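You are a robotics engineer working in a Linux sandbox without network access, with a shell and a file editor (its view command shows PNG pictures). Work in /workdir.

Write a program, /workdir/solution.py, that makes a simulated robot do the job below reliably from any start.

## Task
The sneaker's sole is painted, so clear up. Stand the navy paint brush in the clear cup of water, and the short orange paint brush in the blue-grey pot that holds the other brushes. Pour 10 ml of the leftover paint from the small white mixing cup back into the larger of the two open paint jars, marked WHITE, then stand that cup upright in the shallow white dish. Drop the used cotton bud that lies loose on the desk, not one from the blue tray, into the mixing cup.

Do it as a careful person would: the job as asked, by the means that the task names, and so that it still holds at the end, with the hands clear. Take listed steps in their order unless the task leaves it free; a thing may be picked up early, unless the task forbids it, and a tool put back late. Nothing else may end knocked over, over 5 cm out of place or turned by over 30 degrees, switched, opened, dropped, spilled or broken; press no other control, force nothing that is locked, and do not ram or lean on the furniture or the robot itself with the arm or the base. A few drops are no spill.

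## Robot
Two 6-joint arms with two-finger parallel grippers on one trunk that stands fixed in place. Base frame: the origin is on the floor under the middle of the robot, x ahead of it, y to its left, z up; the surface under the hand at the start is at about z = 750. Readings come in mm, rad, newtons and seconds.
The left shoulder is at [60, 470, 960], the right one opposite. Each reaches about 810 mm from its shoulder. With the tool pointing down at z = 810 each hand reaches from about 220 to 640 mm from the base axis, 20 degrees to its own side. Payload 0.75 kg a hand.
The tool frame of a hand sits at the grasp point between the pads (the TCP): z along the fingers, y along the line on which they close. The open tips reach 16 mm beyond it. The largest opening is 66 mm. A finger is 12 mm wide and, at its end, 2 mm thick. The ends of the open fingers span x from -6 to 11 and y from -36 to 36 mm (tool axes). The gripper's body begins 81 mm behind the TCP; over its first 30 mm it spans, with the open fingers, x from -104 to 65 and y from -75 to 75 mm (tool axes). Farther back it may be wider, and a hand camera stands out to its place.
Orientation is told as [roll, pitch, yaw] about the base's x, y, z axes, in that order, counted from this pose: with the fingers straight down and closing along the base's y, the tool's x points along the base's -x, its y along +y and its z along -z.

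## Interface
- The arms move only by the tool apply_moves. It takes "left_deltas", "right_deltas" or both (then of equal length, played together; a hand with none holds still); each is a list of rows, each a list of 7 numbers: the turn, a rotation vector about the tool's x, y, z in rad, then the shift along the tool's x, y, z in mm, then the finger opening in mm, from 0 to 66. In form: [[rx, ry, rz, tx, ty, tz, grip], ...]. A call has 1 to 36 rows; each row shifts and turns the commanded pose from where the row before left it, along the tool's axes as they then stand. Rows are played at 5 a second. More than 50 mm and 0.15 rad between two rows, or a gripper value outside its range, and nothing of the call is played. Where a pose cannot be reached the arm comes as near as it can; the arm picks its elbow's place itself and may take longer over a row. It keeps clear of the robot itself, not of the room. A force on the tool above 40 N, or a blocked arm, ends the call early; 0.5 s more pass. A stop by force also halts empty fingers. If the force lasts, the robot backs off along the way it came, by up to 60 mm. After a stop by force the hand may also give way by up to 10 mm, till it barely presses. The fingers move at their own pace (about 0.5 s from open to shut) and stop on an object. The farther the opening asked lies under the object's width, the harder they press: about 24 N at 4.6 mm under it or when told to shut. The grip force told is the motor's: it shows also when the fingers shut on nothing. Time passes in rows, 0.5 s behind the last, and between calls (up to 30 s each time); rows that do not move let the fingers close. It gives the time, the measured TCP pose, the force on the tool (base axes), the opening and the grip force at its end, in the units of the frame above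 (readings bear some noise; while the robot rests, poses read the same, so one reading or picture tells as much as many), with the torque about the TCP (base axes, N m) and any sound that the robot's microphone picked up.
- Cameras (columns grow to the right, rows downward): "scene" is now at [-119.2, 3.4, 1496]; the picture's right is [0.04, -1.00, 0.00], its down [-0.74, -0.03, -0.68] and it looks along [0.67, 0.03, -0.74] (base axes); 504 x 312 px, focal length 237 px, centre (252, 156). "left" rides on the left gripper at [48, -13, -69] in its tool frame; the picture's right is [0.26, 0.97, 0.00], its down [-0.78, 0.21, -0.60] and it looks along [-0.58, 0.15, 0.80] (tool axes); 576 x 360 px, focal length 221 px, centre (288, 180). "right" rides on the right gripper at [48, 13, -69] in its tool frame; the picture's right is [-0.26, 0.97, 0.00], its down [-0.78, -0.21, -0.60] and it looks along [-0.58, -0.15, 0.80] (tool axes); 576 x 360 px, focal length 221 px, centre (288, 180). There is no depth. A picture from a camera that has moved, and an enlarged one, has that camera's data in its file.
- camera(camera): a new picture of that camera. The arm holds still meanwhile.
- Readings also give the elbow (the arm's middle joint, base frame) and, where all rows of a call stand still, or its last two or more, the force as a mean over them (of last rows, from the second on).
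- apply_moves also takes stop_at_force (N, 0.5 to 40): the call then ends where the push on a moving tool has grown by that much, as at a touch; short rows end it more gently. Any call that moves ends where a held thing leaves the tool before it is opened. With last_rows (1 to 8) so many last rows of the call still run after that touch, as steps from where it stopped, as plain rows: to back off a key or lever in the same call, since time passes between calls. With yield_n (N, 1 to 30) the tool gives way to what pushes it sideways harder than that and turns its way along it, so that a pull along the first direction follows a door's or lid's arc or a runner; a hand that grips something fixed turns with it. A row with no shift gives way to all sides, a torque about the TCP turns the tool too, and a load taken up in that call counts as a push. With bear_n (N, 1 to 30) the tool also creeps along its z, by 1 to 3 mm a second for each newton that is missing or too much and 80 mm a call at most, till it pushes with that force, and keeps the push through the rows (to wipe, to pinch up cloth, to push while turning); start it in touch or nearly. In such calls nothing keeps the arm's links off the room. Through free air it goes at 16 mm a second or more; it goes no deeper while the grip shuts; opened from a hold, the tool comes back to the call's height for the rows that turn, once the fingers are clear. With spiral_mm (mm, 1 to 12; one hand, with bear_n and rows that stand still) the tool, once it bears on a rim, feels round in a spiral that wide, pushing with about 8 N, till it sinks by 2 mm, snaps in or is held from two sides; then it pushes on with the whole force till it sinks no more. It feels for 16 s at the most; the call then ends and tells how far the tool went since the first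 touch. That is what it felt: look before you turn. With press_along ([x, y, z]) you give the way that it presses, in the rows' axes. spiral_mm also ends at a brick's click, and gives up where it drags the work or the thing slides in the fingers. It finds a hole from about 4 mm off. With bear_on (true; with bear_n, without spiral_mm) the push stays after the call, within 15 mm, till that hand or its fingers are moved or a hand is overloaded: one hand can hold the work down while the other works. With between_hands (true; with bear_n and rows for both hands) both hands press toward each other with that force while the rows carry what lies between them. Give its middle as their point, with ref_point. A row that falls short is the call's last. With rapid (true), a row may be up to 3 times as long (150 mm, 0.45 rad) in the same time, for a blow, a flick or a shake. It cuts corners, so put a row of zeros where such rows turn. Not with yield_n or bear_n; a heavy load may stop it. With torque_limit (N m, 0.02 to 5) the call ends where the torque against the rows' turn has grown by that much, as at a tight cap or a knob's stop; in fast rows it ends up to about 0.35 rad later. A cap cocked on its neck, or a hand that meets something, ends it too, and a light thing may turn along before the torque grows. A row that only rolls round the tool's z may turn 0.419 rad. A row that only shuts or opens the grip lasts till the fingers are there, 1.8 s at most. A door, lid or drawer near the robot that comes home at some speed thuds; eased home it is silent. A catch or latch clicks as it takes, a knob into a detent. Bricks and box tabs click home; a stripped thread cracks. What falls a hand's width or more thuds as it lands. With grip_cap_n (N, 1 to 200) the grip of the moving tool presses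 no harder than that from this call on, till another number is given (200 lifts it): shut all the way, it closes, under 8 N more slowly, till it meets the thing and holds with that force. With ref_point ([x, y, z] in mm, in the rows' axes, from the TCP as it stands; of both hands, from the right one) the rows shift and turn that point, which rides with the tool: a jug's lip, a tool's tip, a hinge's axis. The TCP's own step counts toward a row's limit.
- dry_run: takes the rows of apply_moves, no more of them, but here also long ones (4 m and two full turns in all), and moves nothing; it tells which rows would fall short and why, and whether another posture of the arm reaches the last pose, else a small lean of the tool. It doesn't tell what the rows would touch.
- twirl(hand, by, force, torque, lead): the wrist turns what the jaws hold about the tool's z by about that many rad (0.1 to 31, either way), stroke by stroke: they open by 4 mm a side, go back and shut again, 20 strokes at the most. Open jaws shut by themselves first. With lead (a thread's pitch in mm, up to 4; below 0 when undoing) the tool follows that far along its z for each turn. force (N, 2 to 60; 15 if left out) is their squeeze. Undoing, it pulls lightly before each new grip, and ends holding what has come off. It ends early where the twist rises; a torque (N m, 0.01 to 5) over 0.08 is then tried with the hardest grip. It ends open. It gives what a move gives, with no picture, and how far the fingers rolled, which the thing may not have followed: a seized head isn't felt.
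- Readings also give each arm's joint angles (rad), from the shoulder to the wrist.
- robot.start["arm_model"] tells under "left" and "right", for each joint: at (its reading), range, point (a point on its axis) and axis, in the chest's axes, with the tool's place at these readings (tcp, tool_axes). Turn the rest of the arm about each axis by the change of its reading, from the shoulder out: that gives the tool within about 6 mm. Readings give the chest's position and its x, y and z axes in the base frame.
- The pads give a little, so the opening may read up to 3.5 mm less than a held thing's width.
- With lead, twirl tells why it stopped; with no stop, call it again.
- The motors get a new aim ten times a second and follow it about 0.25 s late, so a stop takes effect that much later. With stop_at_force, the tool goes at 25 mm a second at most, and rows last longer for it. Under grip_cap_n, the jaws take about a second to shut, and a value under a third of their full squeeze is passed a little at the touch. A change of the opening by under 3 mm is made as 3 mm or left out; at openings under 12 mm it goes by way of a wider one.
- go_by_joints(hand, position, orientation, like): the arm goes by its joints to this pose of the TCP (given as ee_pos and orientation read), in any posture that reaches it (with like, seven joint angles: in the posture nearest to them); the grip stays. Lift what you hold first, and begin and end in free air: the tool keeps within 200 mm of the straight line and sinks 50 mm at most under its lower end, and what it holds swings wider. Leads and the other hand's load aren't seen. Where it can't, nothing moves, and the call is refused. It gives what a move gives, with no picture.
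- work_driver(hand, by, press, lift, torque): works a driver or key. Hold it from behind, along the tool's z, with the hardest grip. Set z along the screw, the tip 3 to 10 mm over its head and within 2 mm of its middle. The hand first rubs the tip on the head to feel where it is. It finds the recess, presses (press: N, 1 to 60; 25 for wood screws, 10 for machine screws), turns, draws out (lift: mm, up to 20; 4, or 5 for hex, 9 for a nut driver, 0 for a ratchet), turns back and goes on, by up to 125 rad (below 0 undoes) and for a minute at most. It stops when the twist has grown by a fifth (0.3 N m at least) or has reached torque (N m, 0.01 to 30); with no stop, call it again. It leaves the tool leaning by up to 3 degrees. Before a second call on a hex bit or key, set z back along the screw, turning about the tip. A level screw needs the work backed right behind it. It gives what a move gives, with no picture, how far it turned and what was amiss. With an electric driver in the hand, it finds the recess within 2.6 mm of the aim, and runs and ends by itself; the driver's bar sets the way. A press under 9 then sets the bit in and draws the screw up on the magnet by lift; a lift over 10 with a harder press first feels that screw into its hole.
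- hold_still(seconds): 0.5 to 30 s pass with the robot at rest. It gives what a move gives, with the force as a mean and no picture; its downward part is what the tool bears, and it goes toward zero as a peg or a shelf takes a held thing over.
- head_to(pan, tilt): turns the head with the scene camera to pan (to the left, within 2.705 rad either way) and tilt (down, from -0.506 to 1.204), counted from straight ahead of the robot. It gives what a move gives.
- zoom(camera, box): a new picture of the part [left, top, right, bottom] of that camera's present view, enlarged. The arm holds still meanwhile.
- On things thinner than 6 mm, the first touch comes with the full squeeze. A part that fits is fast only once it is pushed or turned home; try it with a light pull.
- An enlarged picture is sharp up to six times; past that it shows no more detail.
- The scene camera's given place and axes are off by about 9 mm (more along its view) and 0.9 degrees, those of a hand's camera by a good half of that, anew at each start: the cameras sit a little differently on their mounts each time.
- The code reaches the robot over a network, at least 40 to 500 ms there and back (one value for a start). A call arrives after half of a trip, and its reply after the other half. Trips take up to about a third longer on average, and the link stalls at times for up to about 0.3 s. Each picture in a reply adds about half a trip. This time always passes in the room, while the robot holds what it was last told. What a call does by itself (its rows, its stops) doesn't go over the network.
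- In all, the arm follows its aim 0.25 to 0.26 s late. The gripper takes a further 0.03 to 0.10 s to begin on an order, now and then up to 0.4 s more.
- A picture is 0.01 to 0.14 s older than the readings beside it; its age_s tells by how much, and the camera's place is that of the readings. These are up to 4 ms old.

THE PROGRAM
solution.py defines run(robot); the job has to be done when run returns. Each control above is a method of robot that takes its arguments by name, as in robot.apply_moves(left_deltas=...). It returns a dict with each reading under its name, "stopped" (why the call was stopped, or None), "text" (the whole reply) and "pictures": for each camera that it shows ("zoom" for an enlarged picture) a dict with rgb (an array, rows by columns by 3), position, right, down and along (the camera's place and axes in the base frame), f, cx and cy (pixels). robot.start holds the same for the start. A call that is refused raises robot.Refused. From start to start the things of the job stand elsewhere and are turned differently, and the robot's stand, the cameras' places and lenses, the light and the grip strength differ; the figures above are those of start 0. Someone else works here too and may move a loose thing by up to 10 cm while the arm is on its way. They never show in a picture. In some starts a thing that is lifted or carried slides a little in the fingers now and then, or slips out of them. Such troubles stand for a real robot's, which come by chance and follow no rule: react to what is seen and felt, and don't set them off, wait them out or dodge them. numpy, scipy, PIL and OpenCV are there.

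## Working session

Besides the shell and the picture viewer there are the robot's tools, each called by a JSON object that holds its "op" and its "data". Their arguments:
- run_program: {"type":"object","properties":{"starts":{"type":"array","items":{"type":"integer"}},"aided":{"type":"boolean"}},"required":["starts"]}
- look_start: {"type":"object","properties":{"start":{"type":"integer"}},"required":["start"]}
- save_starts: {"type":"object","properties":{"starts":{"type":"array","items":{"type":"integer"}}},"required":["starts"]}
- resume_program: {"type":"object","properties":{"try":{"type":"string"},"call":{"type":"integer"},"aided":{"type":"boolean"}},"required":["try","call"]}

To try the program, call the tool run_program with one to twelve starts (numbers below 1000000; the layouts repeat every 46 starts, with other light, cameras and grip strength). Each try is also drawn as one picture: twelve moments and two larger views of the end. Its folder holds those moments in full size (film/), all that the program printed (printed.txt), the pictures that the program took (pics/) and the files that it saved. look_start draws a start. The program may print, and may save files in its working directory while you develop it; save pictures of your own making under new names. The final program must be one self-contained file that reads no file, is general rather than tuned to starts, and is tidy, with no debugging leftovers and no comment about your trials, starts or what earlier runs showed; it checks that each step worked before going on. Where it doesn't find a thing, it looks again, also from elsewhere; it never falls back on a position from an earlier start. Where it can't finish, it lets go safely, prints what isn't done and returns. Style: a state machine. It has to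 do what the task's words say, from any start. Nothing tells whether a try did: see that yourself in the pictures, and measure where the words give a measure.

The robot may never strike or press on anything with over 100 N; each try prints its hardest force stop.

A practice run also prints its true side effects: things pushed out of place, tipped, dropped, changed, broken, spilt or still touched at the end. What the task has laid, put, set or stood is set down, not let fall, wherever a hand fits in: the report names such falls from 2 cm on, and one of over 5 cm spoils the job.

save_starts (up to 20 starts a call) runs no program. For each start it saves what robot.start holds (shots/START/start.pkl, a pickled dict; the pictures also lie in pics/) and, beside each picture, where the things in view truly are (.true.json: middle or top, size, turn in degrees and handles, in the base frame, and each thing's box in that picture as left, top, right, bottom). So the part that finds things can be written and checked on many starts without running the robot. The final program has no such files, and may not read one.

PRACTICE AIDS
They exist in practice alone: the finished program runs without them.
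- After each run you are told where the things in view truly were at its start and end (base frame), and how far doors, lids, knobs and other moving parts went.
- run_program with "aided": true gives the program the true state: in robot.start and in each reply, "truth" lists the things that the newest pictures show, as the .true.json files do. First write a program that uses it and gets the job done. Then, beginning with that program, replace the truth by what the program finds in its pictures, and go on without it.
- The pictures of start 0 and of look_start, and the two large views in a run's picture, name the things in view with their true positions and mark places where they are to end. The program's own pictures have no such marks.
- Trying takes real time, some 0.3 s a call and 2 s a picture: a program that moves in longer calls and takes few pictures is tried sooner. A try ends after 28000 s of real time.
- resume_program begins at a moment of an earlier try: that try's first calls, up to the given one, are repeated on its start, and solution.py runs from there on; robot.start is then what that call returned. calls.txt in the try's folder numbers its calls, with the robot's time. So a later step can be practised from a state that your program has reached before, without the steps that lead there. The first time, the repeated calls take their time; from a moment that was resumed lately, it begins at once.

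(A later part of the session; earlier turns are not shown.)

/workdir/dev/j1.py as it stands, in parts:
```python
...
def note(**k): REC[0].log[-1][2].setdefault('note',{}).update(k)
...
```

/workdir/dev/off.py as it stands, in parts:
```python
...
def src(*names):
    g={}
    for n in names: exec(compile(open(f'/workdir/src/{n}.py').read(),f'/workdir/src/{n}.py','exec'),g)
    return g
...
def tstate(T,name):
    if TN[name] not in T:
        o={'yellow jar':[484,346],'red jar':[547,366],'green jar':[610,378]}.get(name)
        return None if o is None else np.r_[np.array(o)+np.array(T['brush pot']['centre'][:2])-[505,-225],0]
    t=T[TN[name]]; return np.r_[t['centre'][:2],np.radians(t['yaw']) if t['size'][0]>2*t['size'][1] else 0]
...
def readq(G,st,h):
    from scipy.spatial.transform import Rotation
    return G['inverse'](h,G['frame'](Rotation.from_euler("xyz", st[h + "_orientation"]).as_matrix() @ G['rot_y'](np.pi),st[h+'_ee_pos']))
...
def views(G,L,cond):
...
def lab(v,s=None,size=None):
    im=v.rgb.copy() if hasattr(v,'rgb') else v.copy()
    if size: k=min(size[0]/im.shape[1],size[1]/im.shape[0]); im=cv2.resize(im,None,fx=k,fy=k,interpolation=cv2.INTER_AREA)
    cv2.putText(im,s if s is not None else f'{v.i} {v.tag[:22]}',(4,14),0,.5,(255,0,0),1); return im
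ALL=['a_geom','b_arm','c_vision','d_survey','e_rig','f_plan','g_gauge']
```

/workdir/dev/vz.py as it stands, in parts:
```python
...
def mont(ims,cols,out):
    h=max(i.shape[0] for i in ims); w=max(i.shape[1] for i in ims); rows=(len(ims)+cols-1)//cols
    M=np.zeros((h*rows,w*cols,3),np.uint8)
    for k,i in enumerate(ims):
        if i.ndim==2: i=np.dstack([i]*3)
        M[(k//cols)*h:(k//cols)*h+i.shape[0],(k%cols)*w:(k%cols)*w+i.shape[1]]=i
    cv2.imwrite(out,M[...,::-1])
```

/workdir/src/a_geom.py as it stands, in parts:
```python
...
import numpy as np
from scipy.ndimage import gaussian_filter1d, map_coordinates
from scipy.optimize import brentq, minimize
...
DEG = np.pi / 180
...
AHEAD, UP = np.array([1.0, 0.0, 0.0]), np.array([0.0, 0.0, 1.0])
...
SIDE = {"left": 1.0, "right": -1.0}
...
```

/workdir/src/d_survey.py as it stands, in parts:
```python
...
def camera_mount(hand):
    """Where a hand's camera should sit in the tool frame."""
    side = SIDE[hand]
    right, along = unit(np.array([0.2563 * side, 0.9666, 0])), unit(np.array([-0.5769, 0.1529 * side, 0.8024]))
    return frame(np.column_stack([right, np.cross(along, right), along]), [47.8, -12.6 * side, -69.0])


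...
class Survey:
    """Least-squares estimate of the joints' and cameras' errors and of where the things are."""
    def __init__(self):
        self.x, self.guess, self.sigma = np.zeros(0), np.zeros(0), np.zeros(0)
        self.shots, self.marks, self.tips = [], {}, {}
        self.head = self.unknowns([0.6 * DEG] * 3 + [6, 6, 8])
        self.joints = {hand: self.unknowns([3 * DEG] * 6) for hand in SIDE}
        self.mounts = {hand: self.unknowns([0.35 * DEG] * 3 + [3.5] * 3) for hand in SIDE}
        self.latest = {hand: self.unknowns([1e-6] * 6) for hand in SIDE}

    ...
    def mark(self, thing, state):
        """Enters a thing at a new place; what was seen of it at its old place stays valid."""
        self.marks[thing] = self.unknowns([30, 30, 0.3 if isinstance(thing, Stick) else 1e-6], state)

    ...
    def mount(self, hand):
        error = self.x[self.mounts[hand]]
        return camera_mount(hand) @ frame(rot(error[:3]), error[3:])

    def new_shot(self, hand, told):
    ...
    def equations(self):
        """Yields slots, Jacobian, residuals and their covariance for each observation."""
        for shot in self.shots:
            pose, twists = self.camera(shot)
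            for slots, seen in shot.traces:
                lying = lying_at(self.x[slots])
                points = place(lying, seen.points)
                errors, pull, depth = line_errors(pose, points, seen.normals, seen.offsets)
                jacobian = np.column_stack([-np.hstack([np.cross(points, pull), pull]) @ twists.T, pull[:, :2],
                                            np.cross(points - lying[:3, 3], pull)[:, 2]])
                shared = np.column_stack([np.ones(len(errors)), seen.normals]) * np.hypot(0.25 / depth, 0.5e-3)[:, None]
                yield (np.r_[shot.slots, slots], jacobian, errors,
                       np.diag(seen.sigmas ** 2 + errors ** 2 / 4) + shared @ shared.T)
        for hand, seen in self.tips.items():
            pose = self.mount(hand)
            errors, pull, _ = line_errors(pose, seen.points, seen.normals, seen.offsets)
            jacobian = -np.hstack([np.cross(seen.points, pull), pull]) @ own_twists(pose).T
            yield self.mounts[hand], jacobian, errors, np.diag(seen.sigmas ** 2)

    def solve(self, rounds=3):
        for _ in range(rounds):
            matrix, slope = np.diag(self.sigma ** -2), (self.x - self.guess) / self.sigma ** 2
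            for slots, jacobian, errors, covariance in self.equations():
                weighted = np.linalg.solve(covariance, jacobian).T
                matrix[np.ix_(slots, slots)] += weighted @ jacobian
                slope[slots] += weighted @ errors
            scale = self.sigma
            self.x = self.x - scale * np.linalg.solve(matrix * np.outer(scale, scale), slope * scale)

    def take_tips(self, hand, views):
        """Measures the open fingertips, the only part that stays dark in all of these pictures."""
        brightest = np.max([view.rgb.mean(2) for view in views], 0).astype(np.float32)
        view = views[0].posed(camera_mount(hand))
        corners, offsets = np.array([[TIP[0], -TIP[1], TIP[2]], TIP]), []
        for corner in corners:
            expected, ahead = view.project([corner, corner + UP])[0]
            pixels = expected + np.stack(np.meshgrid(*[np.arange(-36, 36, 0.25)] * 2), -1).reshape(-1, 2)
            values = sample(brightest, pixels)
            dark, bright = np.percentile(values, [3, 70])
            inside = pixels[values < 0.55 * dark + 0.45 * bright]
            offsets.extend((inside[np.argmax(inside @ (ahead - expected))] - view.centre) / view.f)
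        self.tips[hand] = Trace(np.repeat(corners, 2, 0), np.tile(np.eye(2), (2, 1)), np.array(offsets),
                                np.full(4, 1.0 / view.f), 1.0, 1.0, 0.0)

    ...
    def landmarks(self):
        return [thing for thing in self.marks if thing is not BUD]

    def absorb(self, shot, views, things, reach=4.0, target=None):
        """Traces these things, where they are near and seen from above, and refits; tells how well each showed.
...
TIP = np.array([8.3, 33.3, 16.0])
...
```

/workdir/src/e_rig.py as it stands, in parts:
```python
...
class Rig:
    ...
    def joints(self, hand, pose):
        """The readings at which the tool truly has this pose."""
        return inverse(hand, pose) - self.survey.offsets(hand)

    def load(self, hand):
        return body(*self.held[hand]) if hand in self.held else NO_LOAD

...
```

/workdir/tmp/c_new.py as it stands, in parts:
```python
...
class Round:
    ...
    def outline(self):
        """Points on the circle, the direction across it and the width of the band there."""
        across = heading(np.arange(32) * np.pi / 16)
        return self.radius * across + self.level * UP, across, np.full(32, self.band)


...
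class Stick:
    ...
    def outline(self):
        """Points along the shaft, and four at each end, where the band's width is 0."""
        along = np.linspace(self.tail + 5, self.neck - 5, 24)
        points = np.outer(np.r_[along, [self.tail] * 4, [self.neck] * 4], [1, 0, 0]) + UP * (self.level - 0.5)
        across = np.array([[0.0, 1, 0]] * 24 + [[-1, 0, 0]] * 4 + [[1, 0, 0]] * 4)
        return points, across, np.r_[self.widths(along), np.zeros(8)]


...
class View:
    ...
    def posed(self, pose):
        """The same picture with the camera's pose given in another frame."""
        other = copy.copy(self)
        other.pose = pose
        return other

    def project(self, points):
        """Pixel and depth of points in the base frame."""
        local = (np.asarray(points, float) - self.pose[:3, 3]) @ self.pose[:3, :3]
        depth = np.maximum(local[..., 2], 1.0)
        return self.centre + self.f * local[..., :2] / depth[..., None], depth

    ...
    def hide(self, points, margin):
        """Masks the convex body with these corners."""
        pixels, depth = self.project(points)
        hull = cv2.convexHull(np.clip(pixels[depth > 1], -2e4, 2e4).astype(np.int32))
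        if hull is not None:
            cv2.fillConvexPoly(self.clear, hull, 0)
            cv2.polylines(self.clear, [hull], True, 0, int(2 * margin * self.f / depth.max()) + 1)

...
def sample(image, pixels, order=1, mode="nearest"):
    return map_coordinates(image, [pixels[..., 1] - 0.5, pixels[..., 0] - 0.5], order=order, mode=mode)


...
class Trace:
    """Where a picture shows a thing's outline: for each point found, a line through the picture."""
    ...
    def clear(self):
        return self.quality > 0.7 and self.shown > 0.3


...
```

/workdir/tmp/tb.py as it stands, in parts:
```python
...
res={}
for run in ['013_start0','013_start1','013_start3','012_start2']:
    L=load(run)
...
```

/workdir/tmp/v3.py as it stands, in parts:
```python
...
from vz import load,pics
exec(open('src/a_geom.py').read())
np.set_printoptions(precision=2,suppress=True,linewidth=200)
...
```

```bash
cd /workdir && ls -la runs/*/log.pkl | tail -8; sed -i "s/,'012_start2'//" tmp/tb.py; ./py tmp/tb.py
```

```text
-rw-r--r-- 1 agent agent  87567493 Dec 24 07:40 runs/008_start2/log.pkl
-rw-r--r-- 1 agent agent  85613855 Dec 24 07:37 runs/008_start3/log.pkl
-rw-r--r-- 1 agent agent  17159795 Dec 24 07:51 runs/009_start2/log.pkl
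-rw-r--r-- 1 agent agent 167926172 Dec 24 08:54 runs/010_start0/log.pkl
-rw-r--r-- 1 agent agent 127373783 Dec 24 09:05 runs/010_start2/log.pkl
-rw-r--r-- 1 agent agent 193885669 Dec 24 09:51 runs/013_start0/log.pkl
-rw-r--r-- 1 agent agent 149042893 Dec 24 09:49 runs/013_start1/log.pkl
-rw-r--r-- 1 agent agent  89739424 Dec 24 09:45 runs/013_start3/log.pkl
('BUD', False, 'false') 32 [0.16 0.34 0.62 0.78] [0.16 0.36 0.63 0.79] 4ms [105   0]
('BUD', False, 'false14') 30 [0.34 0.53 0.7  0.84] [0.39 0.59 0.81 0.91] 26ms [74  0]
('BUD', False, 'off') 31 [0.21 0.32 0.67 0.8 ] [0.24 0.33 0.67 0.8 ] 25ms [209   3]
('BUD', False, 'true') 32 [0.1  0.11 0.42 0.61] [0.11 0.11 0.42 0.62] 3ms [159   3]
('BUD', True, 'false') 23 [0.21 0.25 0.39 0.4 ] [0.22 0.27 0.4  0.4 ] 5ms [142   0]
('BUD', True, 'true') 23 [0.2  0.21 0.66 0.8 ] [0.21 0.22 0.67 0.8 ] 4ms [65  0]
('CUP', False, 'false') 43 [0.2  0.26 0.38 0.54] [0.24 0.37 0.47 0.57] 7ms [153   0]
('CUP', False, 'false14') 33 [0.25 0.34 0.46 0.54] [0.36 0.52 0.61 0.63] 45ms [129   0]
('CUP', False, 'off') 58 [0.42 0.45 0.54 0.77] [0.88 0.89 0.93 0.97] 61ms [133   0]
('CUP', False, 'true') 58 [0.26 0.46 0.83 0.91] [0.36 0.67 0.89 0.95] 4ms [217   0]
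('CUP', True, 'false') 20 [0.19 0.31 0.45 0.49] [0.19 0.33 0.45 0.5 ] 5ms [68  0]
('CUP', True, 'true') 19 [0.6  0.61 0.92 0.95] [0.6  0.63 0.93 0.95] 4ms [162   0]
('CUP_IN_DISH', False, 'false') 6 [0.15 0.19 0.38 0.44] [0.16 0.34 0.5  0.55] 7ms [269   3]
('CUP_IN_DISH', False, 'false14') 6 [0.34 0.36 0.44 0.46] [0.39 0.43 0.49 0.51] 30ms [294   1]
('CUP_IN_DISH', False, 'off') 8 [0.79 0.8  0.85 0.96] [0.96 0.97 0.98 1.  ] 58ms [294   1]
('CUP_IN_DISH', False, 'true') 7 [0.97 0.98 0.99 0.99] [0.97 0.98 0.99 0.99] 4ms [269   3]
('CUP_IN_DISH', True, 'false') 11 [0.15 0.32 0.35 0.37] [0.17 0.33 0.37 0.38] 6ms [278   3]
('CUP_IN_DISH', True, 'true') 11 [0.96 0.97 0.97 0.98] [0.97 0.97 0.98 0.98] 4ms [260   3]
('DISH', False, 'false') 14 [0.14 0.21 0.43 0.53] [0.2  0.31 0.44 0.57] 5ms [188   1]
('DISH', False, 'false14') 14 [0.17 0.32 0.44 0.48] [0.22 0.36 0.53 0.55] 26ms [153   0]
('DISH', False, 'off') 11 [0.4  0.5  0.75 0.93] [0.85 0.87 0.93 0.96] 36ms [181   3]
('DISH', False, 'true') 12 [0.42 0.48 0.82 0.93] [0.75 0.79 0.86 0.96] 3ms [268   0]
('DISH', True, 'false') 18 [0.11 0.13 0.18 0.25] [0.14 0.18 0.3  0.4 ] 6ms [84  3]
('DISH', True, 'true') 18 [0.96 0.96 0.96 0.96] [0.96 0.96 0.96 0.96] 5ms [182   0]
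('GLASS', False, 'false') 32 [0.21 0.3  0.42 0.48] [0.21 0.31 0.43 0.48] 4ms [255   1]
('GLASS', False, 'false14') 36 [0.33 0.45 0.65 0.72] [0.35 0.49 0.66 0.72] 23ms [39  1]
('GLASS', False, 'off') 39 [0.67 0.78 0.87 0.95] [0.79 0.91 0.94 0.97] 26ms [276   1]
('GLASS', False, 'true') 38 [0.74 0.8  0.87 0.94] [0.81 0.87 0.92 0.95] 3ms [255   1]
('GLASS', True, 'false') 35 [0.17 0.3  0.41 0.7 ] [0.17 0.31 0.41 0.79] 5ms [162   0]
('GLASS', True, 'true') 39 [0.89 0.9  0.93 0.95] [0.88 0.95 0.97 0.97] 4ms [278   3]
('JAR', False, 'false') 49 [0.19 0.38 0.44 0.49] [0.28 0.42 0.62 0.82] 6ms [214   0]
('JAR', False, 'false14') 43 [0.35 0.48 0.53 0.59] [0.42 0.59 0.81 0.83] 35ms [145   1]
('JAR', False, 'off') 47 [0.59 0.68 0.73 0.88] [0.78 0.85 0.93 0.98] 41ms [276   1]
('JAR', False, 'true') 46 [0.38 0.82 0.88 0.95] [0.64 0.83 0.91 0.98] 3ms [217   0]
('JAR', True, 'false') 29 [0.21 0.29 0.41 0.52] [0.22 0.32 0.48 0.52] 6ms [130   3]
('JAR', True, 'true') 31 [0.62 0.86 0.89 0.95] [0.62 0.9  0.92 0.95] 4ms [278   0]
('NAVY', False, 'false') 3 [0.22 0.24 0.25 0.25] [0.23 0.24 0.25 0.25] 7ms [39  0]
('NAVY', False, 'false14') 3 [0.25 0.27 0.29 0.29] [0.3 0.3 0.3 0.3] 43ms [51  3]
('NAVY', False, 'off') 3 [0.94 0.94 0.95 0.97] [0.94 0.94 0.95 0.97] 50ms [59  1]
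('NAVY', False, 'true') 3 [0.98 0.98 0.99 0.99] [0.98 0.98 0.99 0.99] 3ms [59  1]
('ORANGE', False, 'false') 4 [0.06 0.11 0.16 0.17] [0.06 0.11 0.16 0.18] 4ms [103   1]
('ORANGE', False, 'false14') 5 [0.13 0.37 0.42 0.43] [0.17 0.39 0.46 0.48] 41ms [92  1]
('ORANGE', False, 'off') 6 [0.73 0.73 0.74 0.79] [0.74 0.75 0.79 0.81] 36ms [87  0]
('ORANGE', False, 'true') 6 [0.75 0.81 0.97 0.98] [0.75 0.81 0.97 0.98] 3ms [92  1]
('ORANGE', True, 'false') 4 [0.05 0.06 0.06 0.06] [0.05 0.06 0.06 0.06] 6ms [84  3]
('ORANGE', True, 'true') 4 [0.96 0.96 0.98 1.  ] [0.96 0.96 0.98 1.  ] 5ms [83  0]
('POT', False, 'false') 23 [0.14 0.26 0.52 0.57] [0.14 0.26 0.56 0.58] 6ms [336   0]
('POT', False, 'false14') 22 [0.21 0.27 0.34 0.39] [0.24 0.32 0.39 0.4 ] 39ms [345   1]
('POT', False, 'off') 25 [0.74 0.79 0.83 0.92] [0.81 0.84 0.89 0.94] 52ms [333   0]
('POT', False, 'true') 25 [0.8  0.82 0.91 0.93] [0.8  0.83 0.91 0.93] 3ms [231   1]
('POT', True, 'false') 39 [0.2  0.26 0.33 0.37] [0.2  0.26 0.34 0.39] 5ms [133   1]
('POT', True, 'true') 39 [0.79 0.87 0.92 0.95] [0.79 0.87 0.93 0.94] 4ms [115   3]
```

```bash
cd /workdir && cp tmp/c_new.py src/c_vision.py && cat > tmp/ba.py <<'E'
# per-picture joint errors with the things fixed at their true places
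from off import *
G=src(*ALL); globals().update({k:G[k] for k in 'DEG SIDE Survey trace lying_at gap'.split()})
run,hand=sys.argv[1:3]; L=load(run)
things=[G[k] for k in ('CUP','JAR','DISH','GLASS','POT')]+G['CAPS']
# all pictures of this hand
P=[]; last=None; T={}
for i,(n,k,o) in enumerate(L):
    for t in o.get('truth') or []: T[t['name']]=t
    if 'left_ee_pos' in o: last=o
    if n=='camera' and k['camera']==hand: P.append([i,readq(G,last,hand),[o],dict(T),last,o['tag']])
    if n=='zoom' and k['camera']==hand: P[-1][2].append(o)
noted=[p for p in P if 'clear' in p[2][0].get('note',{})]
N=noted[0][2][0]['note']; mount=N['mounts'][hand]
off0=np.median([G['inverse'](hand,p[2][0]['note']['tools'][hand])-p[1] for p in noted],0)
G['POSTURE_SIGMA'][:]=DEG*np.array([.5,.7,.7,1,1,1])
S=Survey(); S.x[S.joints[hand]]=off0; D=np.linalg.inv(G['camera_mount'](hand))@mount; S.x[S.mounts[hand]]=np.r_[G['rotvec'](D[:3,:3]),D[:3,3]]
V0=[G['View'](p[2][0]['pictures'][hand]) for p in P[:4]]; S.take_tips(hand,V0)
keep=[]; prev={}
for i,q,O,T,last,tag in P:
    if len(keep)>int(sys.argv[3]): break
    N=O[0].get('note',{})
    if 'clear' not in N and 'calib' not in tag: continue
    held=N.get('held',{})
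    for th in things:
        st=tstate(T,th.name) if th not in G['CAPS'] else (N['marks'].get(th.name) if th not in S.marks else None)
        if th is G['CUP'] and ('mixing cup' not in N['marks']): S.marks.pop(th,None); continue
        if st is None: continue
        if th not in S.marks or np.linalg.norm(prev[th]-st)>1.5:
            S.mark(th,st); prev[th]=st
            if th not in G['CAPS']: S.sigma[S.marks[th][:2]]=.5
    V=[G['View'](next(iter(o['pictures'].values()))) for o in O]
    for v,o in zip(V,O):
        if 'clear' in N: v.clear=np.unpackbits(o['note']['clear'])[:v.clear.size].reshape(v.clear.shape)
        else:
            for sd in(1,-1): v.posed(S.mount(hand)).hide(G['finger_corners'](66,sd),1.5)
    sh=S.new_shot(hand,q); seen=S.absorb(sh,V,S.landmarks(),13.)
    if sh.traces: keep.append((i,sh,q,tag,' '.join('%s%.0f'%(t.name[6:9],100*s.quality) for t,s in seen.items() if s.clear),last))
print('const',S.x[S.joints[hand]]/DEG,'mount',S.x[S.mounts[hand]]*np.r_[[1/DEG]*3,1,1,1])
for i,sh,q,tag,txt,last in keep:
    a=G['forward'](hand,q+S.x[S.joints[hand]]); b=G['forward'](hand,q+S.x[S.joints[hand]]+S.x[sh.slots[6:12]])
    print(i,tag[:8],(q/DEG).round().astype(int),(S.x[sh.slots[6:12]]/DEG).round(1),(b-a)[:3,3].round().astype(int),txt)
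pickle.dump((S,keep),open(f'/tmp/ba_{run}_{hand}.pkl','wb')) if 0 else None
E
./py tmp/ba.py 013_start0 left 36
```

```text
const [-2.01 -1.58  1.64  5.32 -1.33  3.33] mount [-0.28 -0.67  1.18 -0.02 -0.17  8.28]
13 calibrat [50 24 69  0 88  1] [-0.2 -0.4  0.5  0.4 -0.  -0.5] [-1  2  0]  cu100 pai98  wa98 pot100
16 calibrat [ 41  40  44  14 102  70] [ 0.6  0.2  0.  -0.   0.   0.6] [-4 -3 -1]  cu91 pai91  wa99 r100 jar81
19 calibrat [50 34 57  0 95  1] [-0.3 -0.4  0.6  0.5  0.  -0.5] [-1  2  0]  cu94 pai99  wa98 pot99
22 calibrat [ 54  32  58  -9  94 -71] [-0.1 -0.  -0.1 -0.1  0.  -0.1] [1 0 1]  cu99  wa99
129 gauge:cu [ 36  18 111  21  49 -93] [-0.3  0.1  0.1 -0.3 -0.6 -0.3] [ 3  2 -1]  cu98 pai100
133 gauge:cu [ 47  14 118  -5  36  -4] [ 0.  -0.5  0.3  0.   0.4 -0.2] [-2  2  1]  cu96 pai100
145 gauge:cu [ 36  18 112  22  48 -93] [-0.4  0.1 -0.  -0.2 -0.5 -0.3] [ 4  2 -1]  cu98 pai100
149 gauge:cu [ 39  11 121  16  37 -58] [-0.2 -0.1  0.1 -0.7  0.1 -0. ] [1 3 0]  cu93 pai100
153 gauge:cu [ 58  17 113 -32  48  85] [ 0.8 -0.4  0.5  0.5 -0.3  0.2] [-7 -3  0]  cu97 pai100 dis93
165 gauge:cu [ 36  18 112  21  48 -91] [-0.4  0.1  0.  -0.3 -0.5 -0.3] [ 3  2 -1]  cu98 pai100
169 gauge:cu [ 40  13 121  17  35 -58] [-0.5 -0.1  0.3  0.4 -0.1  0.3] [1 3 0]  cu94
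173 gauge:cu [ 52  22 104 -17  58  99] [ 1.  -0.3 -0.1  0.4  0.4  0.7] [-6 -5  3]  cu95  ja82
185 gauge:cu [ 36  18 112  21  48 -92] [-0.3  0.   0.1 -0.4 -0.8 -0.2] [ 3  2 -1]  cu99 pai100
189 gauge:cu [ 40  13 121  17  35 -58] [-0.5 -0.1  0.2  0.4 -0.1  0.3] [2 3 0]  cu94
193 gauge:cu [ 48  19 107  -9  52  29] [ 0.3 -0.5  0.6  0.2 -0.  -0. ] [-4  0  1]  cu96 pai100
205 gauge:cu [ 36  18 112  21  49 -92] [-0.3  0.1  0.1 -0.4 -0.8 -0.1] [ 3  2 -1]  cu99 pai100
209 gauge:cu [ 40  13 121  17  35 -58] [-0.4 -0.2  0.4 -0.1 -0.2 -0.1] [1 3 0]  cu94
213 gauge:cu [40 26 97  4 66 46] [ 0.4 -0.4  0.6  0.1 -0.2  0.1] [-4 -1  1]  cu97 pai100 dis87  ja97
217 pick:cup [ 57  33  91 -27  78 136] [ 0.4 -0.   0.   1.5 -1.   0.8] [-5 -6 -3]  cu98 pai100
228 pick:cup [  34   26  103   26   63 -124] [-0.1  0.4 -0.4 -0.7 -0.8  0.5] [ 5  1 -3]  cu99
242 pour:cup [  32   37   78  -12   66 -105] [-0.4  0.3 -0.2  0.6 -0.5  0.2] [ 2  0 -2] pai99
256 pour:cup [  32   36   79  -12   65 -104] [-0.2  0.2 -0.   0.2 -0.8 -0. ] [ 3  0 -1] pai100
267 stand_cu [ 34   2 137   4  43  83] [ 0.4 -0.5 -0.2  0.5  0.3  0.2] [ 0 -3  3] dis91
306 search:b [54 39 69 -5 84 -3] [ 0.   0.2 -0.4  0.2  0.8 -0.1] [-2  0  0] pai100  wa99  cu99
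310 search:b [ 26   3 126  -6  62  -3] [-0.2 -0.1 -0.2 -0.2  0.4 -0.1] [1 1 2] dis99  ja95 r79
370 search:b [35 41 53 -6 83 -2] [ 0.6  0.5  0.  -0.4 -0.2  0.2] [-2 -4 -5]  wa100
374 search:b [44 37 59 -5 96 -2] [ 0.1  0.4 -0.5 -0.   0.8  0. ] [-1  0  0] pai96  wa95  ja98 r97  cu99
378 search:b [58 19 89 -5 84 -2] [-0.3  0.1 -0.4  0.5  0.6 -0.5] [0 0 2]  wa98  cu96
382 search:b [22 40 52 -5 94 -2] [-0.2  0.5  0.2 -0.4 -0.1 -0. ] [ 0  3 -6] r98
386 search:b [28 20 87 -5 84 -2] [ 0.  -0.4 -0.1 -0.3  0.6 -0.1] [-1  1  4]  ja85  cu88
390 search:b [ 40  -1 115  -5  77  -2] [-0.  -0.2 -0.4 -0.1  0.6 -0.2] [0 0 3] pai97 dis99  wa92
394 search:b [  5  43  49  -5 100  -2] [-0.1  0.4  0.2 -0.3 -0.1  0. ] [-1  2 -4] r100
402 search:b [  9 -12 126  -5  77  -1] [-0.1 -0.1 -0.4 -0.4  0.4 -0.2] [1 1 3] dis99  ja90 r95
414 search:b [54 39 69 -6 83 -3] [ 0.   0.4 -0.6  0.3  1.  -0.1] [-2  0  0] pai100  wa97  cu99
418 search:b [ 24   3 127  -6  62  -3] [-0.1 -0.1 -0.2 -0.3  0.4 -0. ] [1 1 2] dis99  ja95 r78
478 search:b [35 40 55 -6 82 -2] [ 0.6  0.6  0.1 -0.4 -0.3  0.1] [-2 -4 -6]  wa99
482 search:b [44 39 57 -6 97 -3] [ 0.1  0.4 -0.5  0.   0.8 -0. ] [-1  0  0] pai94  wa96  ja97 r94  cu99
```

```bash
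cd /workdir && cat >> tmp/ba.py <<'E'
if len(sys.argv)>4:
    tips=S.tips.pop(hand); print('tips px',(tips.offsets*V0[0].f+np.tile(V0[0].centre,2)).round(1),'f',V0[0].f)
    S.sigma[S.mounts[hand]]*=2
    for i,sh,*_ in keep: S.sigma[sh.slots[6:12]]=.3*DEG
    S.solve(6)
    print('const',S.x[S.joints[hand]]/DEG,'mount',S.x[S.mounts[hand]]*np.r_[[1/DEG]*3,1,1,1])
    print('std',np.std([S.x[sh.slots[6:12]]/DEG for i,sh,*_ in keep],0))
    print('pos',np.std([(G['forward'](hand,q+S.x[S.joints[hand]])-G['forward'](hand,q+S.x[S.joints[hand]]+S.x[sh.slots[6:12]]))[:3,3] for i,sh,q,*_ in keep],0))
    print('predicted tips',V0[0].posed(S.mount(hand)).project(tips.points[::2])[0].ravel(),'nominal',V0[0].posed(G['camera_mount'](hand)).project(tips.points[::2])[0].ravel())
    p=P[0]; ee=G['forward'](hand,p[1]); print(np.linalg.inv(ee)@V0[0].pose-G['camera_mount'](hand))
E
./py tmp/ba.py 013_start0 left 36 x | tail -9;  ./py tmp/ba.py 013_start0 right 25 x | sed -n '1p;28,$p'
```

```text
tips px [203.7 116.8 378.4 147.5] f 220.8
const [-1.7  -0.95  1.49  5.35 -1.88  1.96] mount [-0.03  0.27  0.05  1.94  0.5   2.93]
std [0.09 0.13 0.09 0.14 0.12 0.11]
pos [0.61 0.79 1.1 ]
predicted tips [203.33 115.22 361.84 153.98] nominal [212.24 118.78 365.15 156.  ]
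[[-0.    0.   -0.   -0.31]
 [ 0.    0.   -0.    0.2 ]
 [ 0.   -0.   -0.   -1.46]
 [ 0.    0.    0.    0.  ]]
const [-0.14  1.2  -1.66 -0.62  1.79  2.15] mount [ 0.21 -0.16 -0.01 -3.26  4.3  -8.83]
tips px [225.4 150.  364.5 115.5] f 220.8
const [-0.03  0.97 -1.05 -0.7   1.41  2.27] mount [ 0.15 -0.18  0.06 -3.54  5.89 -9.55]
std [0.13 0.15 0.1  0.14 0.14 0.14]
pos [0.58 1.16 1.1 ]
predicted tips [225.7  146.73 364.98 111.92] nominal [210.85 156.   363.76 118.78]
[[ 0.   -0.    0.    1.  ]
 [ 0.    0.   -0.    0.5 ]
 [ 0.   -0.   -0.   -0.33]
 [ 0.    0.    0.    0.  ]]
```

```bash
cd /workdir && cat > tmp/tp.py <<'E'
from off import *
G=src(*ALL); ims=[]
for run in sorted(glob.glob('/workdir/runs/*/log.pkl')):
    run=run.split('/')[-2]
    if run[:3] not in('008','010','013'): continue
    L=load(run)
    for hand in ('left','right'):
        V=[]; D=[]
        for n,k,o in L:
            if 'left_ee_pos' in o: last=o
            if n=='camera' and k['camera']==hand:
                v=G['View'](o['pictures'][hand]); V.append(v); D.append((np.linalg.inv(G['forward'](hand,readq(G,last,hand)))@v.pose-G['camera_mount'](hand))[:3,3])
        if len(V)<4: continue
        pickle.dump([v.rgb for v in V[:4]]+[V[0].f],open(f'/workdir/tmp/tips_{run}_{hand}.pkl','wb'))
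        S=G['Survey'](); S.take_tips(hand,V[:4]); px=(S.tips[hand].offsets*V[0].f+np.tile(V[0].centre,2)).reshape(2,2)
        print(run,hand,px.ravel().round(1),V[0].f,np.mean(D,0),np.std(D,0))
        b=np.max([v.rgb for v in V[:4]],0)[70:200,150:430]; b=cv2.resize(b,None,fx=1.5,fy=1.5)
        for p in px: cv2.circle(b,((p-[150,70])*1.5).astype(int).tolist(),2,(255,0,0),-1)
        ims.append(lab(b,run+hand))
mont(ims,4,'tmp/m.png')
E
./py tmp/tp.py
```

```text
008_start1 left [203.5 108.3 367.4 149.2] 220.8 [-0.38  0.17 -1.39] [0.44 0.23 0.28]
008_start2 left [198.2 117.5 353.9 156.7] 220.8 [ 0.04 -0.01 -1.35] [0.44 0.37 0.19]
008_start3 left [216.5 113.5 368.9 151.7] 220.8 [-0.08 -0.31 -1.29] [0.48 0.24 0.2 ]
010_start0 left [203.7 116.8 386.1 141.5] 220.8 [-0.73  0.09 -1.48] [0.45 0.39 0.22]
010_start0 right [225.6 150.  364.5 115.5] 220.8 [ 0.73  0.1  -0.25] [0.34 0.7  0.19]
010_start2 left [198.  117.5 353.6 157. ] 220.8 [ 0.06  0.06 -1.33] [0.42 0.25 0.17]
010_start2 right [218.4 157.7 375.  119.3] 220.8 [-0.37 -0.08 -0.21] [0.58 0.5  0.2 ]
013_start0 left [203.7 116.8 378.4 147.5] 220.8 [-0.26  0.09 -1.63] [0.44 0.37 0.2 ]
013_start0 right [225.4 150.  364.5 115.5] 220.8 [ 0.76  0.37 -0.12] [0.33 0.49 0.23]
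013_start1 left [203.2 108.3 367.4 149. ] 220.8 [-0.22  0.12 -1.53] [0.44 0.29 0.2 ]
013_start1 right [218.6 153.5 356.5 119.5] 220.8 [ 0.71 -0.06 -0.21] [0.34 0.5  0.28]
013_start3 left [216.5 113.5 368.6 151.7] 220.8 [-0.21 -0.37 -1.27] [0.58 0.3  0.2 ]
013_start3 right [204.6 167.7 358.8 130.5] 220.8 [-0.29  0.4  -0.29] [0.43 0.45 0.43]
```

View /workdir/tmp/m.png

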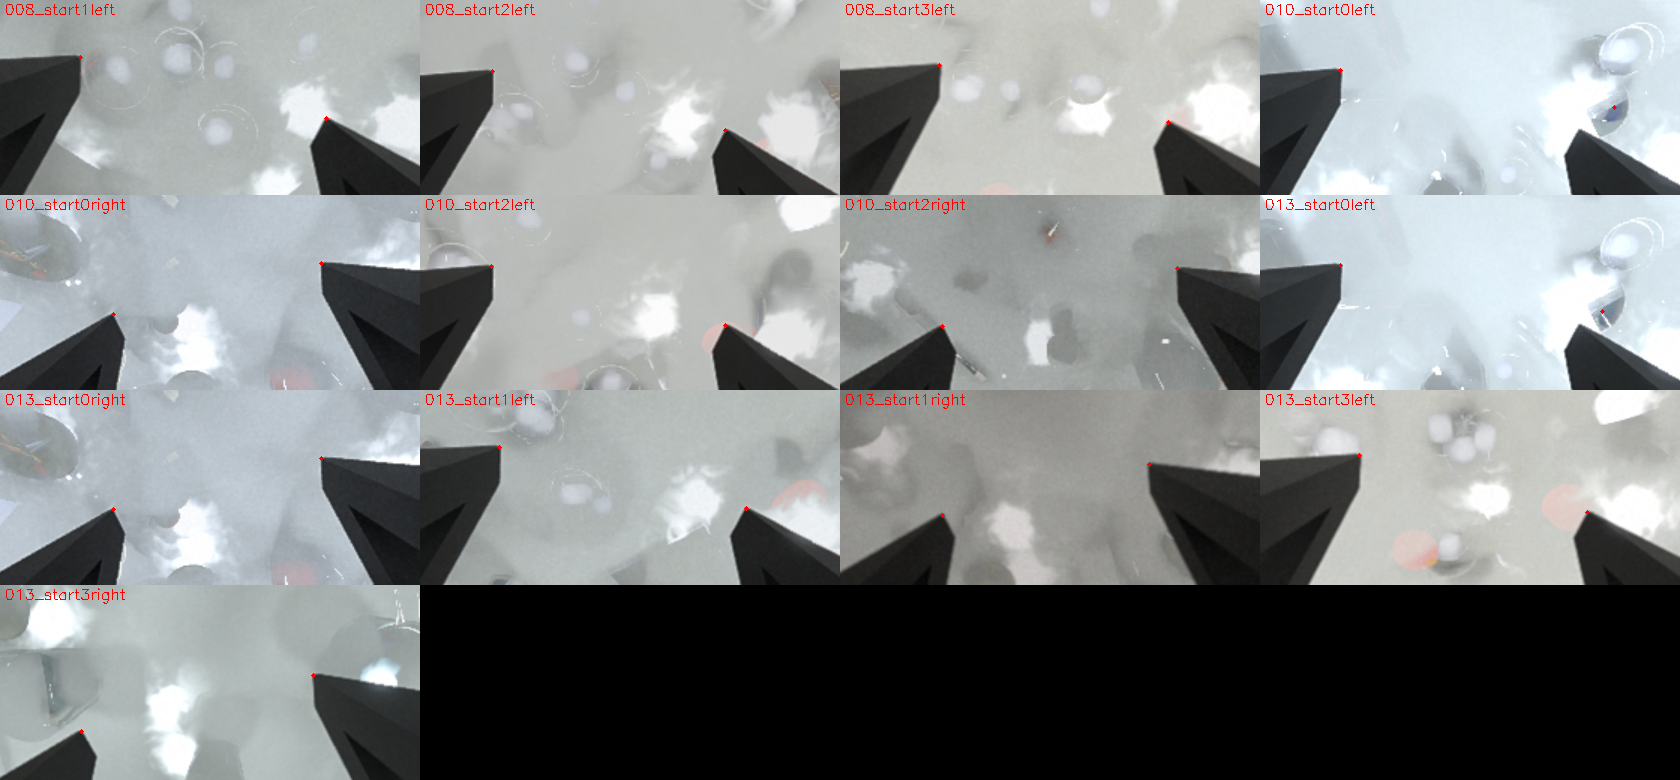

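```bash
cd /workdir && python - <<'E'
p='src/d_survey.py'; s=open(p).read()
old=s[s.index("        brightest = np.max([view.rgb.mean(2)"):s.index("        self.tips[hand] = Trace(")]
new='''        brightest = np.max([view.rgb for view in views], (0, 3)).astype(np.float32)
        view = views[0].posed(camera_mount(hand))
        corners, offsets = np.array([[TIP[0], -TIP[1], TIP[2]], TIP]), []
        for corner in corners:
            expected, ahead = view.project([corner, corner + UP])[0]
            pixels = expected + np.stack(np.meshgrid(*[np.arange(-36, 36, 0.25)] * 2), -1)
            values = sample(brightest, pixels)
            dark, bright = np.percentile(values, [3, 70])
            parts = label(values < 0.75 * dark + 0.25 * bright)[0]
            finger = binary_dilation(parts == np.bincount(parts[parts > 0]).argmax(), iterations=8)
            inside = pixels[finger & (values < 0.55 * dark + 0.45 * bright)]
            offsets.extend((inside[np.argmax(inside @ (ahead - expected))] - view.centre) / view.f)
'''
s=s.replace(old,new)
s=s.replace("np.diag(seen.sigmas ** 2)\n","np.diag(seen.sigmas ** 2 + errors ** 2 / 4)\n")
s=s.replace("[0.35 * DEG] * 3 + [3.5] * 3","[0.35 * DEG] * 3 + [3.5, 3.5, 5.5]")
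s=s.replace("    def solve(self, rounds=3):","    def solve(self, rounds=3):")
open(p,'w').write(s)
p='src/a_geom.py'; s=open(p).read()
s=s.replace("from scipy.ndimage import gaussian_filter1d, map_coordinates","from scipy.ndimage import binary_dilation, gaussian_filter1d, label, map_coordinates")
open(p,'w').write(s)
E
./py tmp/tp.py | cut -c1-50
cat > tmp/v2.py <<'E'
from off import *
G=src(*ALL); ims=[]
for run in ('013_start0','013_start1','013_start3'):
  L=load(run)
  for v in views(G,L,lambda t,n,k:t.startswith('pick:orange/look')):
    th=G['ORANGE']; P=G['lying_at'](v.note['marks'][th.name]); s=G['trace'](v,th,P,14.)
    print(run,v.i,s.quality,s.shown,s.shift,len(s.points),s.points[:,0].round())
    im=v.rgb.copy()
    for u in v.project(G['place'](P,th.outline()[0]))[0]: cv2.circle(im,tuple(np.round((u-.5)*16).astype(int)),16,(0,0,255),-1,cv2.LINE_AA,4)
    ims.append(lab(im,str(v.i)))
mont(ims,2,'tmp/m.png')
E
./py tmp/v2.py
```

```text
008_start1 left [203.5 108.3 367.4 149.2] 220.8 [-
008_start2 left [198.2 117.5 353.9 156.7] 220.8 [ 
008_start3 left [216.5 113.5 368.6 152. ] 220.8 [-
010_start0 left [203.7 116.8 362.9 156.7] 220.8 [-
010_start0 right [225.4 150.  364.5 115.5] 220.8 [
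010_start2 left [198.  117.5 353.6 157.2] 220.8 [ 
010_start2 right [218.4 157.7 375.  119.3] 220.8 [
013_start0 left [203.7 116.8 362.6 156.7] 220.8 [-
013_start0 right [225.4 150.  364.5 115.5] 220.8 [
013_start1 left [203.2 108.3 367.4 149. ] 220.8 [-
013_start1 right [218.6 153.5 356.5 119.5] 220.8 [
013_start3 left [216.7 113.5 368.9 151.7] 220.8 [-
013_start3 right [204.6 167.7 359.3 130.3] 220.8 [
013_start0 87 0.97594863 1.0 0.0 32 [-70. -66. -62. -57. -53. -49. -45. -40. -36. -32. -28. -23. -19. -15. -11.  -6.  -2.   2.   6.  11.  15.  19.  23.  28. -75. -75. -75. -75.  32.  32.  32.  32.]
013_start1 92 0.82065856 1.0 10.334378630968363 28 [-70. -66. -62. -57. -53. -49. -45. -40. -36. -32. -28. -23. -19. -15. -11.  -6.  -2.   2.   6.  11.  15.  19.  23.  28. -75. -75. -75. -75.]
013_start1 103 0.97107387 1.0 0.0 32 [-70. -66. -62. -57. -53. -49. -45. -40. -36. -32. -28. -23. -19. -15. -11.  -6.  -2.   2.   6.  11.  15.  19.  23.  28. -75. -75. -75. -75.  32.  32.  32.  32.]
013_start3 88 0.99585485 0.71875 0.0 23 [-49. -45. -40. -36. -32. -28. -23. -19. -15. -11.  -6.  -2.   2.   6.  11.  15.  19.  23.  28.  32.  32.  32.  32.]
```

View /workdir/tmp/m.png

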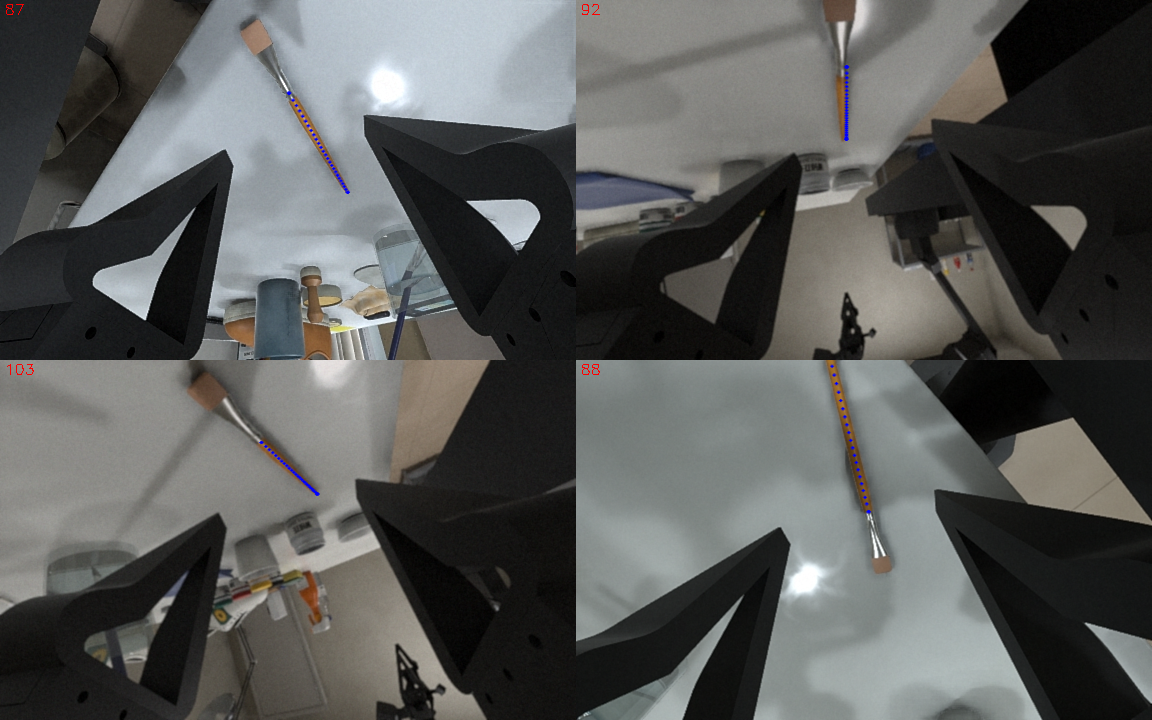

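```bash
cd /workdir && sed -i "s/^things=.*/things=[G[k] for k in ('CUP','JAR','DISH','GLASS','POT','NAVY','ORANGE','BUD')]+G['CAPS']/; s/if th is G\['CUP'\] and ('mixing cup' not in N\['marks'\])/if th.name not in N['marks']/; s/S.absorb(sh,V,S.landmarks(),13.)/S.absorb(sh,V,[t for t in S.marks if t is not G['BUD'] or 'pick:bud' in tag],8.)/; s/\[.5,.7,.7,1,1,1\]/[.2,.3,.3,.3,.3,.3]/" tmp/ba.py; sed -i "s/if th not in G\['CAPS'\]: S.sigma\[S.marks\[th\]\[:2\]\]=.5/if th not in G['CAPS']: S.sigma[S.marks[th][:2]]=.5 if isinstance(th,G['Round']) else 1.5/" tmp/ba.py; ./py tmp/ba.py 013_start1 right 26 x; cat > tmp/v3.py <<'E'
from off import *
G=src(*ALL); L=load(sys.argv[1]); h=sys.argv[2]
for i,(n,k,o) in enumerate(L):
    if 'left_ee_pos' in o: last=o
    if n=='camera' and k['camera']==h and 'clear' in o.get('note',{}) and i<int(sys.argv[3]):
        N=o['note']; D=np.linalg.inv(G['camera_mount'](h))@N['mounts'][h]
        print(i,o['tag'][:12],np.degrees(G['inverse'](h,N['tools'][h])-readq(G,last,h)).round(1),np.degrees(G['rotvec'](D[:3,:3])).round(1),D[:3,3].round(1))
E
./py tmp/v3.py 013_start1 right 230
```

```text
const [-1.19  0.74 -1.14  2.48  2.01  0.58] mount [ -0.52   0.15   0.15  -0.52   1.46 -11.01]
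27 calibrat [40 13 86  0 82  1] [-0.1 -0.1  0.  -0.1  0.1 -0.1] [ 0 -1  0]  wa97 pot86 rus100  br96
30 calibrat [ 49  23  74 -14  90 -65] [-0.1  0.   0.  -0.1 -0.  -0.3] [ 1 -1  0]  cu95 pai86 dis91  wa76  br91
33 calibrat [40 28 65  0 97  1] [-0.1 -0.1 -0.1 -0.1  0.1 -0.1] [ 0 -1  1]  wa88 pot90 rus99  br98
36 calibrat [34 23 73 10 88 70] [-0.  -0.  -0.1 -0.1  0.   0.1] [0 0 1]  wa94 pot92 rus99
39 inspect_ [20 18 77 -3 83  0] [ 0.  -0.1 -0.1 -0.  -0.  -0.1] [0 0 1]  wa98 pot93
43 search:n [15 33 73 -3 82  0] [ 0.   0.  -0.2  0.1 -0.2  0. ] [1 1 0] pot83
55 search:n [41 42 62 -3 60  0] [ 0.  -0.1 -0.1  0.1  0.   0. ] [0 1 2]  wa97
59 pick:nav [  -3   23  123   47   53 -139] [ 0.   0.2  0.1 -0.3 -0.1 -0.1] [-2  0 -2] rus97
70 insert:n [31 28 75 46 80 56] [-0.1  0.2  0.1  0.1  0.1  0.1] [ 0  0 -2]  cu91 pai86 dis96  br98  ja96 r92 jar90
79 verify_s [48 39 49 -3 85  0] [-0.1 -0.1 -0.   0.2  0.  -0. ] [0 0 1]  cu90 pai96 dis90  wa95
92 pick:ora [  45   29  115   72   40 -127] [0.1 0.  0.1 0.  0.1 0. ] [-2  0 -1]  br86
103 pick:ora [  50   24  122   85   24 -106] [0.  0.1 0.1 0.1 0.  0.1] [-1 -1 -1]  br85
124 verify_s [20 18 77 -3 83  0] [ 0.1 -0.  -0.1 -0.1 -0.   0.1] [0 0 1]  wa95 pot93
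215 pick:bud [ 28  48  75  55  42 -95] [0.1 0.  0.  0.  0.1 0. ] [-1  0  0]  bu98
231 search:b [14 33 73 -3 82  0] [ 0.1  0.  -0.1  0.1 -0.1  0. ] [1 1 0] pot80
235 search:b [ 5 42 50 -3 97  0] [ 0.   0.   0.1  0.1  0.1 -0.1] [-1  0 -1] pot89
243 search:b [  9 -13 128  -2  73   0] [ 0.1  0.   0.2  0.1  0.1 -0.2] [-2  1 -1] pot94
247 search:b [21 40 53 -3 91  0] [ 0.  -0.1 -0.2  0.  -0.1  0. ] [1 1 1] pot91
251 search:b [28 18 85 -2 87  1] [-0.   0.2 -0.1 -0.1 -0.2 -0. ] [ 1  0 -1] pot92
255 search:b [ 41  -2 116  -2  74   1] [-0.   0.2 -0.  -0.   0.   0.1] [ 0  0 -1]  wa81
259 search:b [35 39 55 -3 80  0] [ 0.1  0.2 -0.1  0.  -0.3  0.1] [ 0  2 -1]  wa87
263 search:b [44 22 84 -3 73  0] [-0.  -0.1 -0.  -0.2  0.1  0.1] [ 0 -1  1]  wa99 pot84
267 search:b [58 17 90 -2 81  0] [-0.1 -0.3 -0.   0.2  0.5  0. ] [-1 -1  2] pai82  wa96 pot98  ja92 r91
271 search:b [46 39 62 -3 59  1] [ 0.   0.1 -0.   0.  -0.1  0. ] [ 0  1 -1]  wa100
275 search:b [55 39 55 -3 79  0] [-0.1 -0.1  0.1  0.1 -0.   0. ] [0 0 1] pai87  wa84  ja100 r94 jar96
279 search:b [67 37 57 -3 89  0] [-0.1 -0.2  0.3 -0.2 -0.1  0. ] [ 1 -1  1] pai81  wa98  ja97 r89 jar98
329 search:b [16 31 76 -2 81  0] [ 0.  -0.1 -0.1  0.1 -0.1 -0. ] [0 1 1] pot82
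tips px [218.6 153.5 356.5 119.5] f 220.8
const [-1.24  0.95 -1.35  2.46  2.06  0.51] mount [ -0.6    0.18   0.17  -0.19   0.98 -12.21]
std [0.1  0.12 0.12 0.11 0.15 0.08]
pos [0.93 0.88 1.05]
predicted tips [218.87 154.54 354.19 121.48] nominal [210.85 156.   363.76 118.78]
[[ 0.    0.   -0.    0.6 ]
 [ 0.    0.   -0.   -0.12]
 [ 0.   -0.   -0.   -0.13]
 [ 0.    0.    0.    0.  ]]
39 inspect_pot: [-1.9 -0.4  0.2  2.6  1.9  0.4] [-0.4  0.   0.1] [-0.3  1.5 -9.7]
43 search:navy/ [-1.8 -0.2  0.1  2.7  1.9  0.4] [-0.4  0.   0.1] [-0.3  1.5 -9.7]
55 search:navy/ [-1.7 -0.4  0.4  2.8  1.9  0.6] [-0.4  0.1  0.1] [-0.4  1.5 -9.8]
59 pick:navy/lo [-1.9 -0.4  0.4  2.7  1.8  0.5] [-0.4  0.1  0.1] [-0.4  1.5 -9.9]
70 insert:navy/ [-2.  -0.5  0.4  2.5  1.9  0.5] [-0.4  0.1  0.1] [-0.5  1.7 -9.9]
79 verify_stick [-1.8 -0.1 -0.1  2.9  1.7  0.7] [-0.4  0.2  0.2] [ -0.6   1.6 -10. ]
92 pick:orange/ [-1.8 -0.1 -0.1  2.6  1.8  0.6] [-0.4  0.2  0.2] [ -0.6   1.6 -10. ]
103 pick:orange/ [-1.8 -0.2 -0.3  2.7  1.9  0.6] [-0.4  0.2  0.2] [ -0.6   1.5 -10. ]
115 insert:orang [-1.8 -0.1 -0.3  2.6  1.9  0.6] [-0.4  0.2  0.2] [ -0.6   1.5 -10. ]
124 verify_stick [-1.7 -0.1 -0.3  2.6  1.7  0.8] [-0.4  0.1  0.2] [ -0.6   1.5 -10. ]
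215 pick:bud/loo [-1.6 -0.1 -0.1  2.6  1.9  0.7] [-0.5  0.1  0.2] [ -0.6   1.5 -10. ]
```

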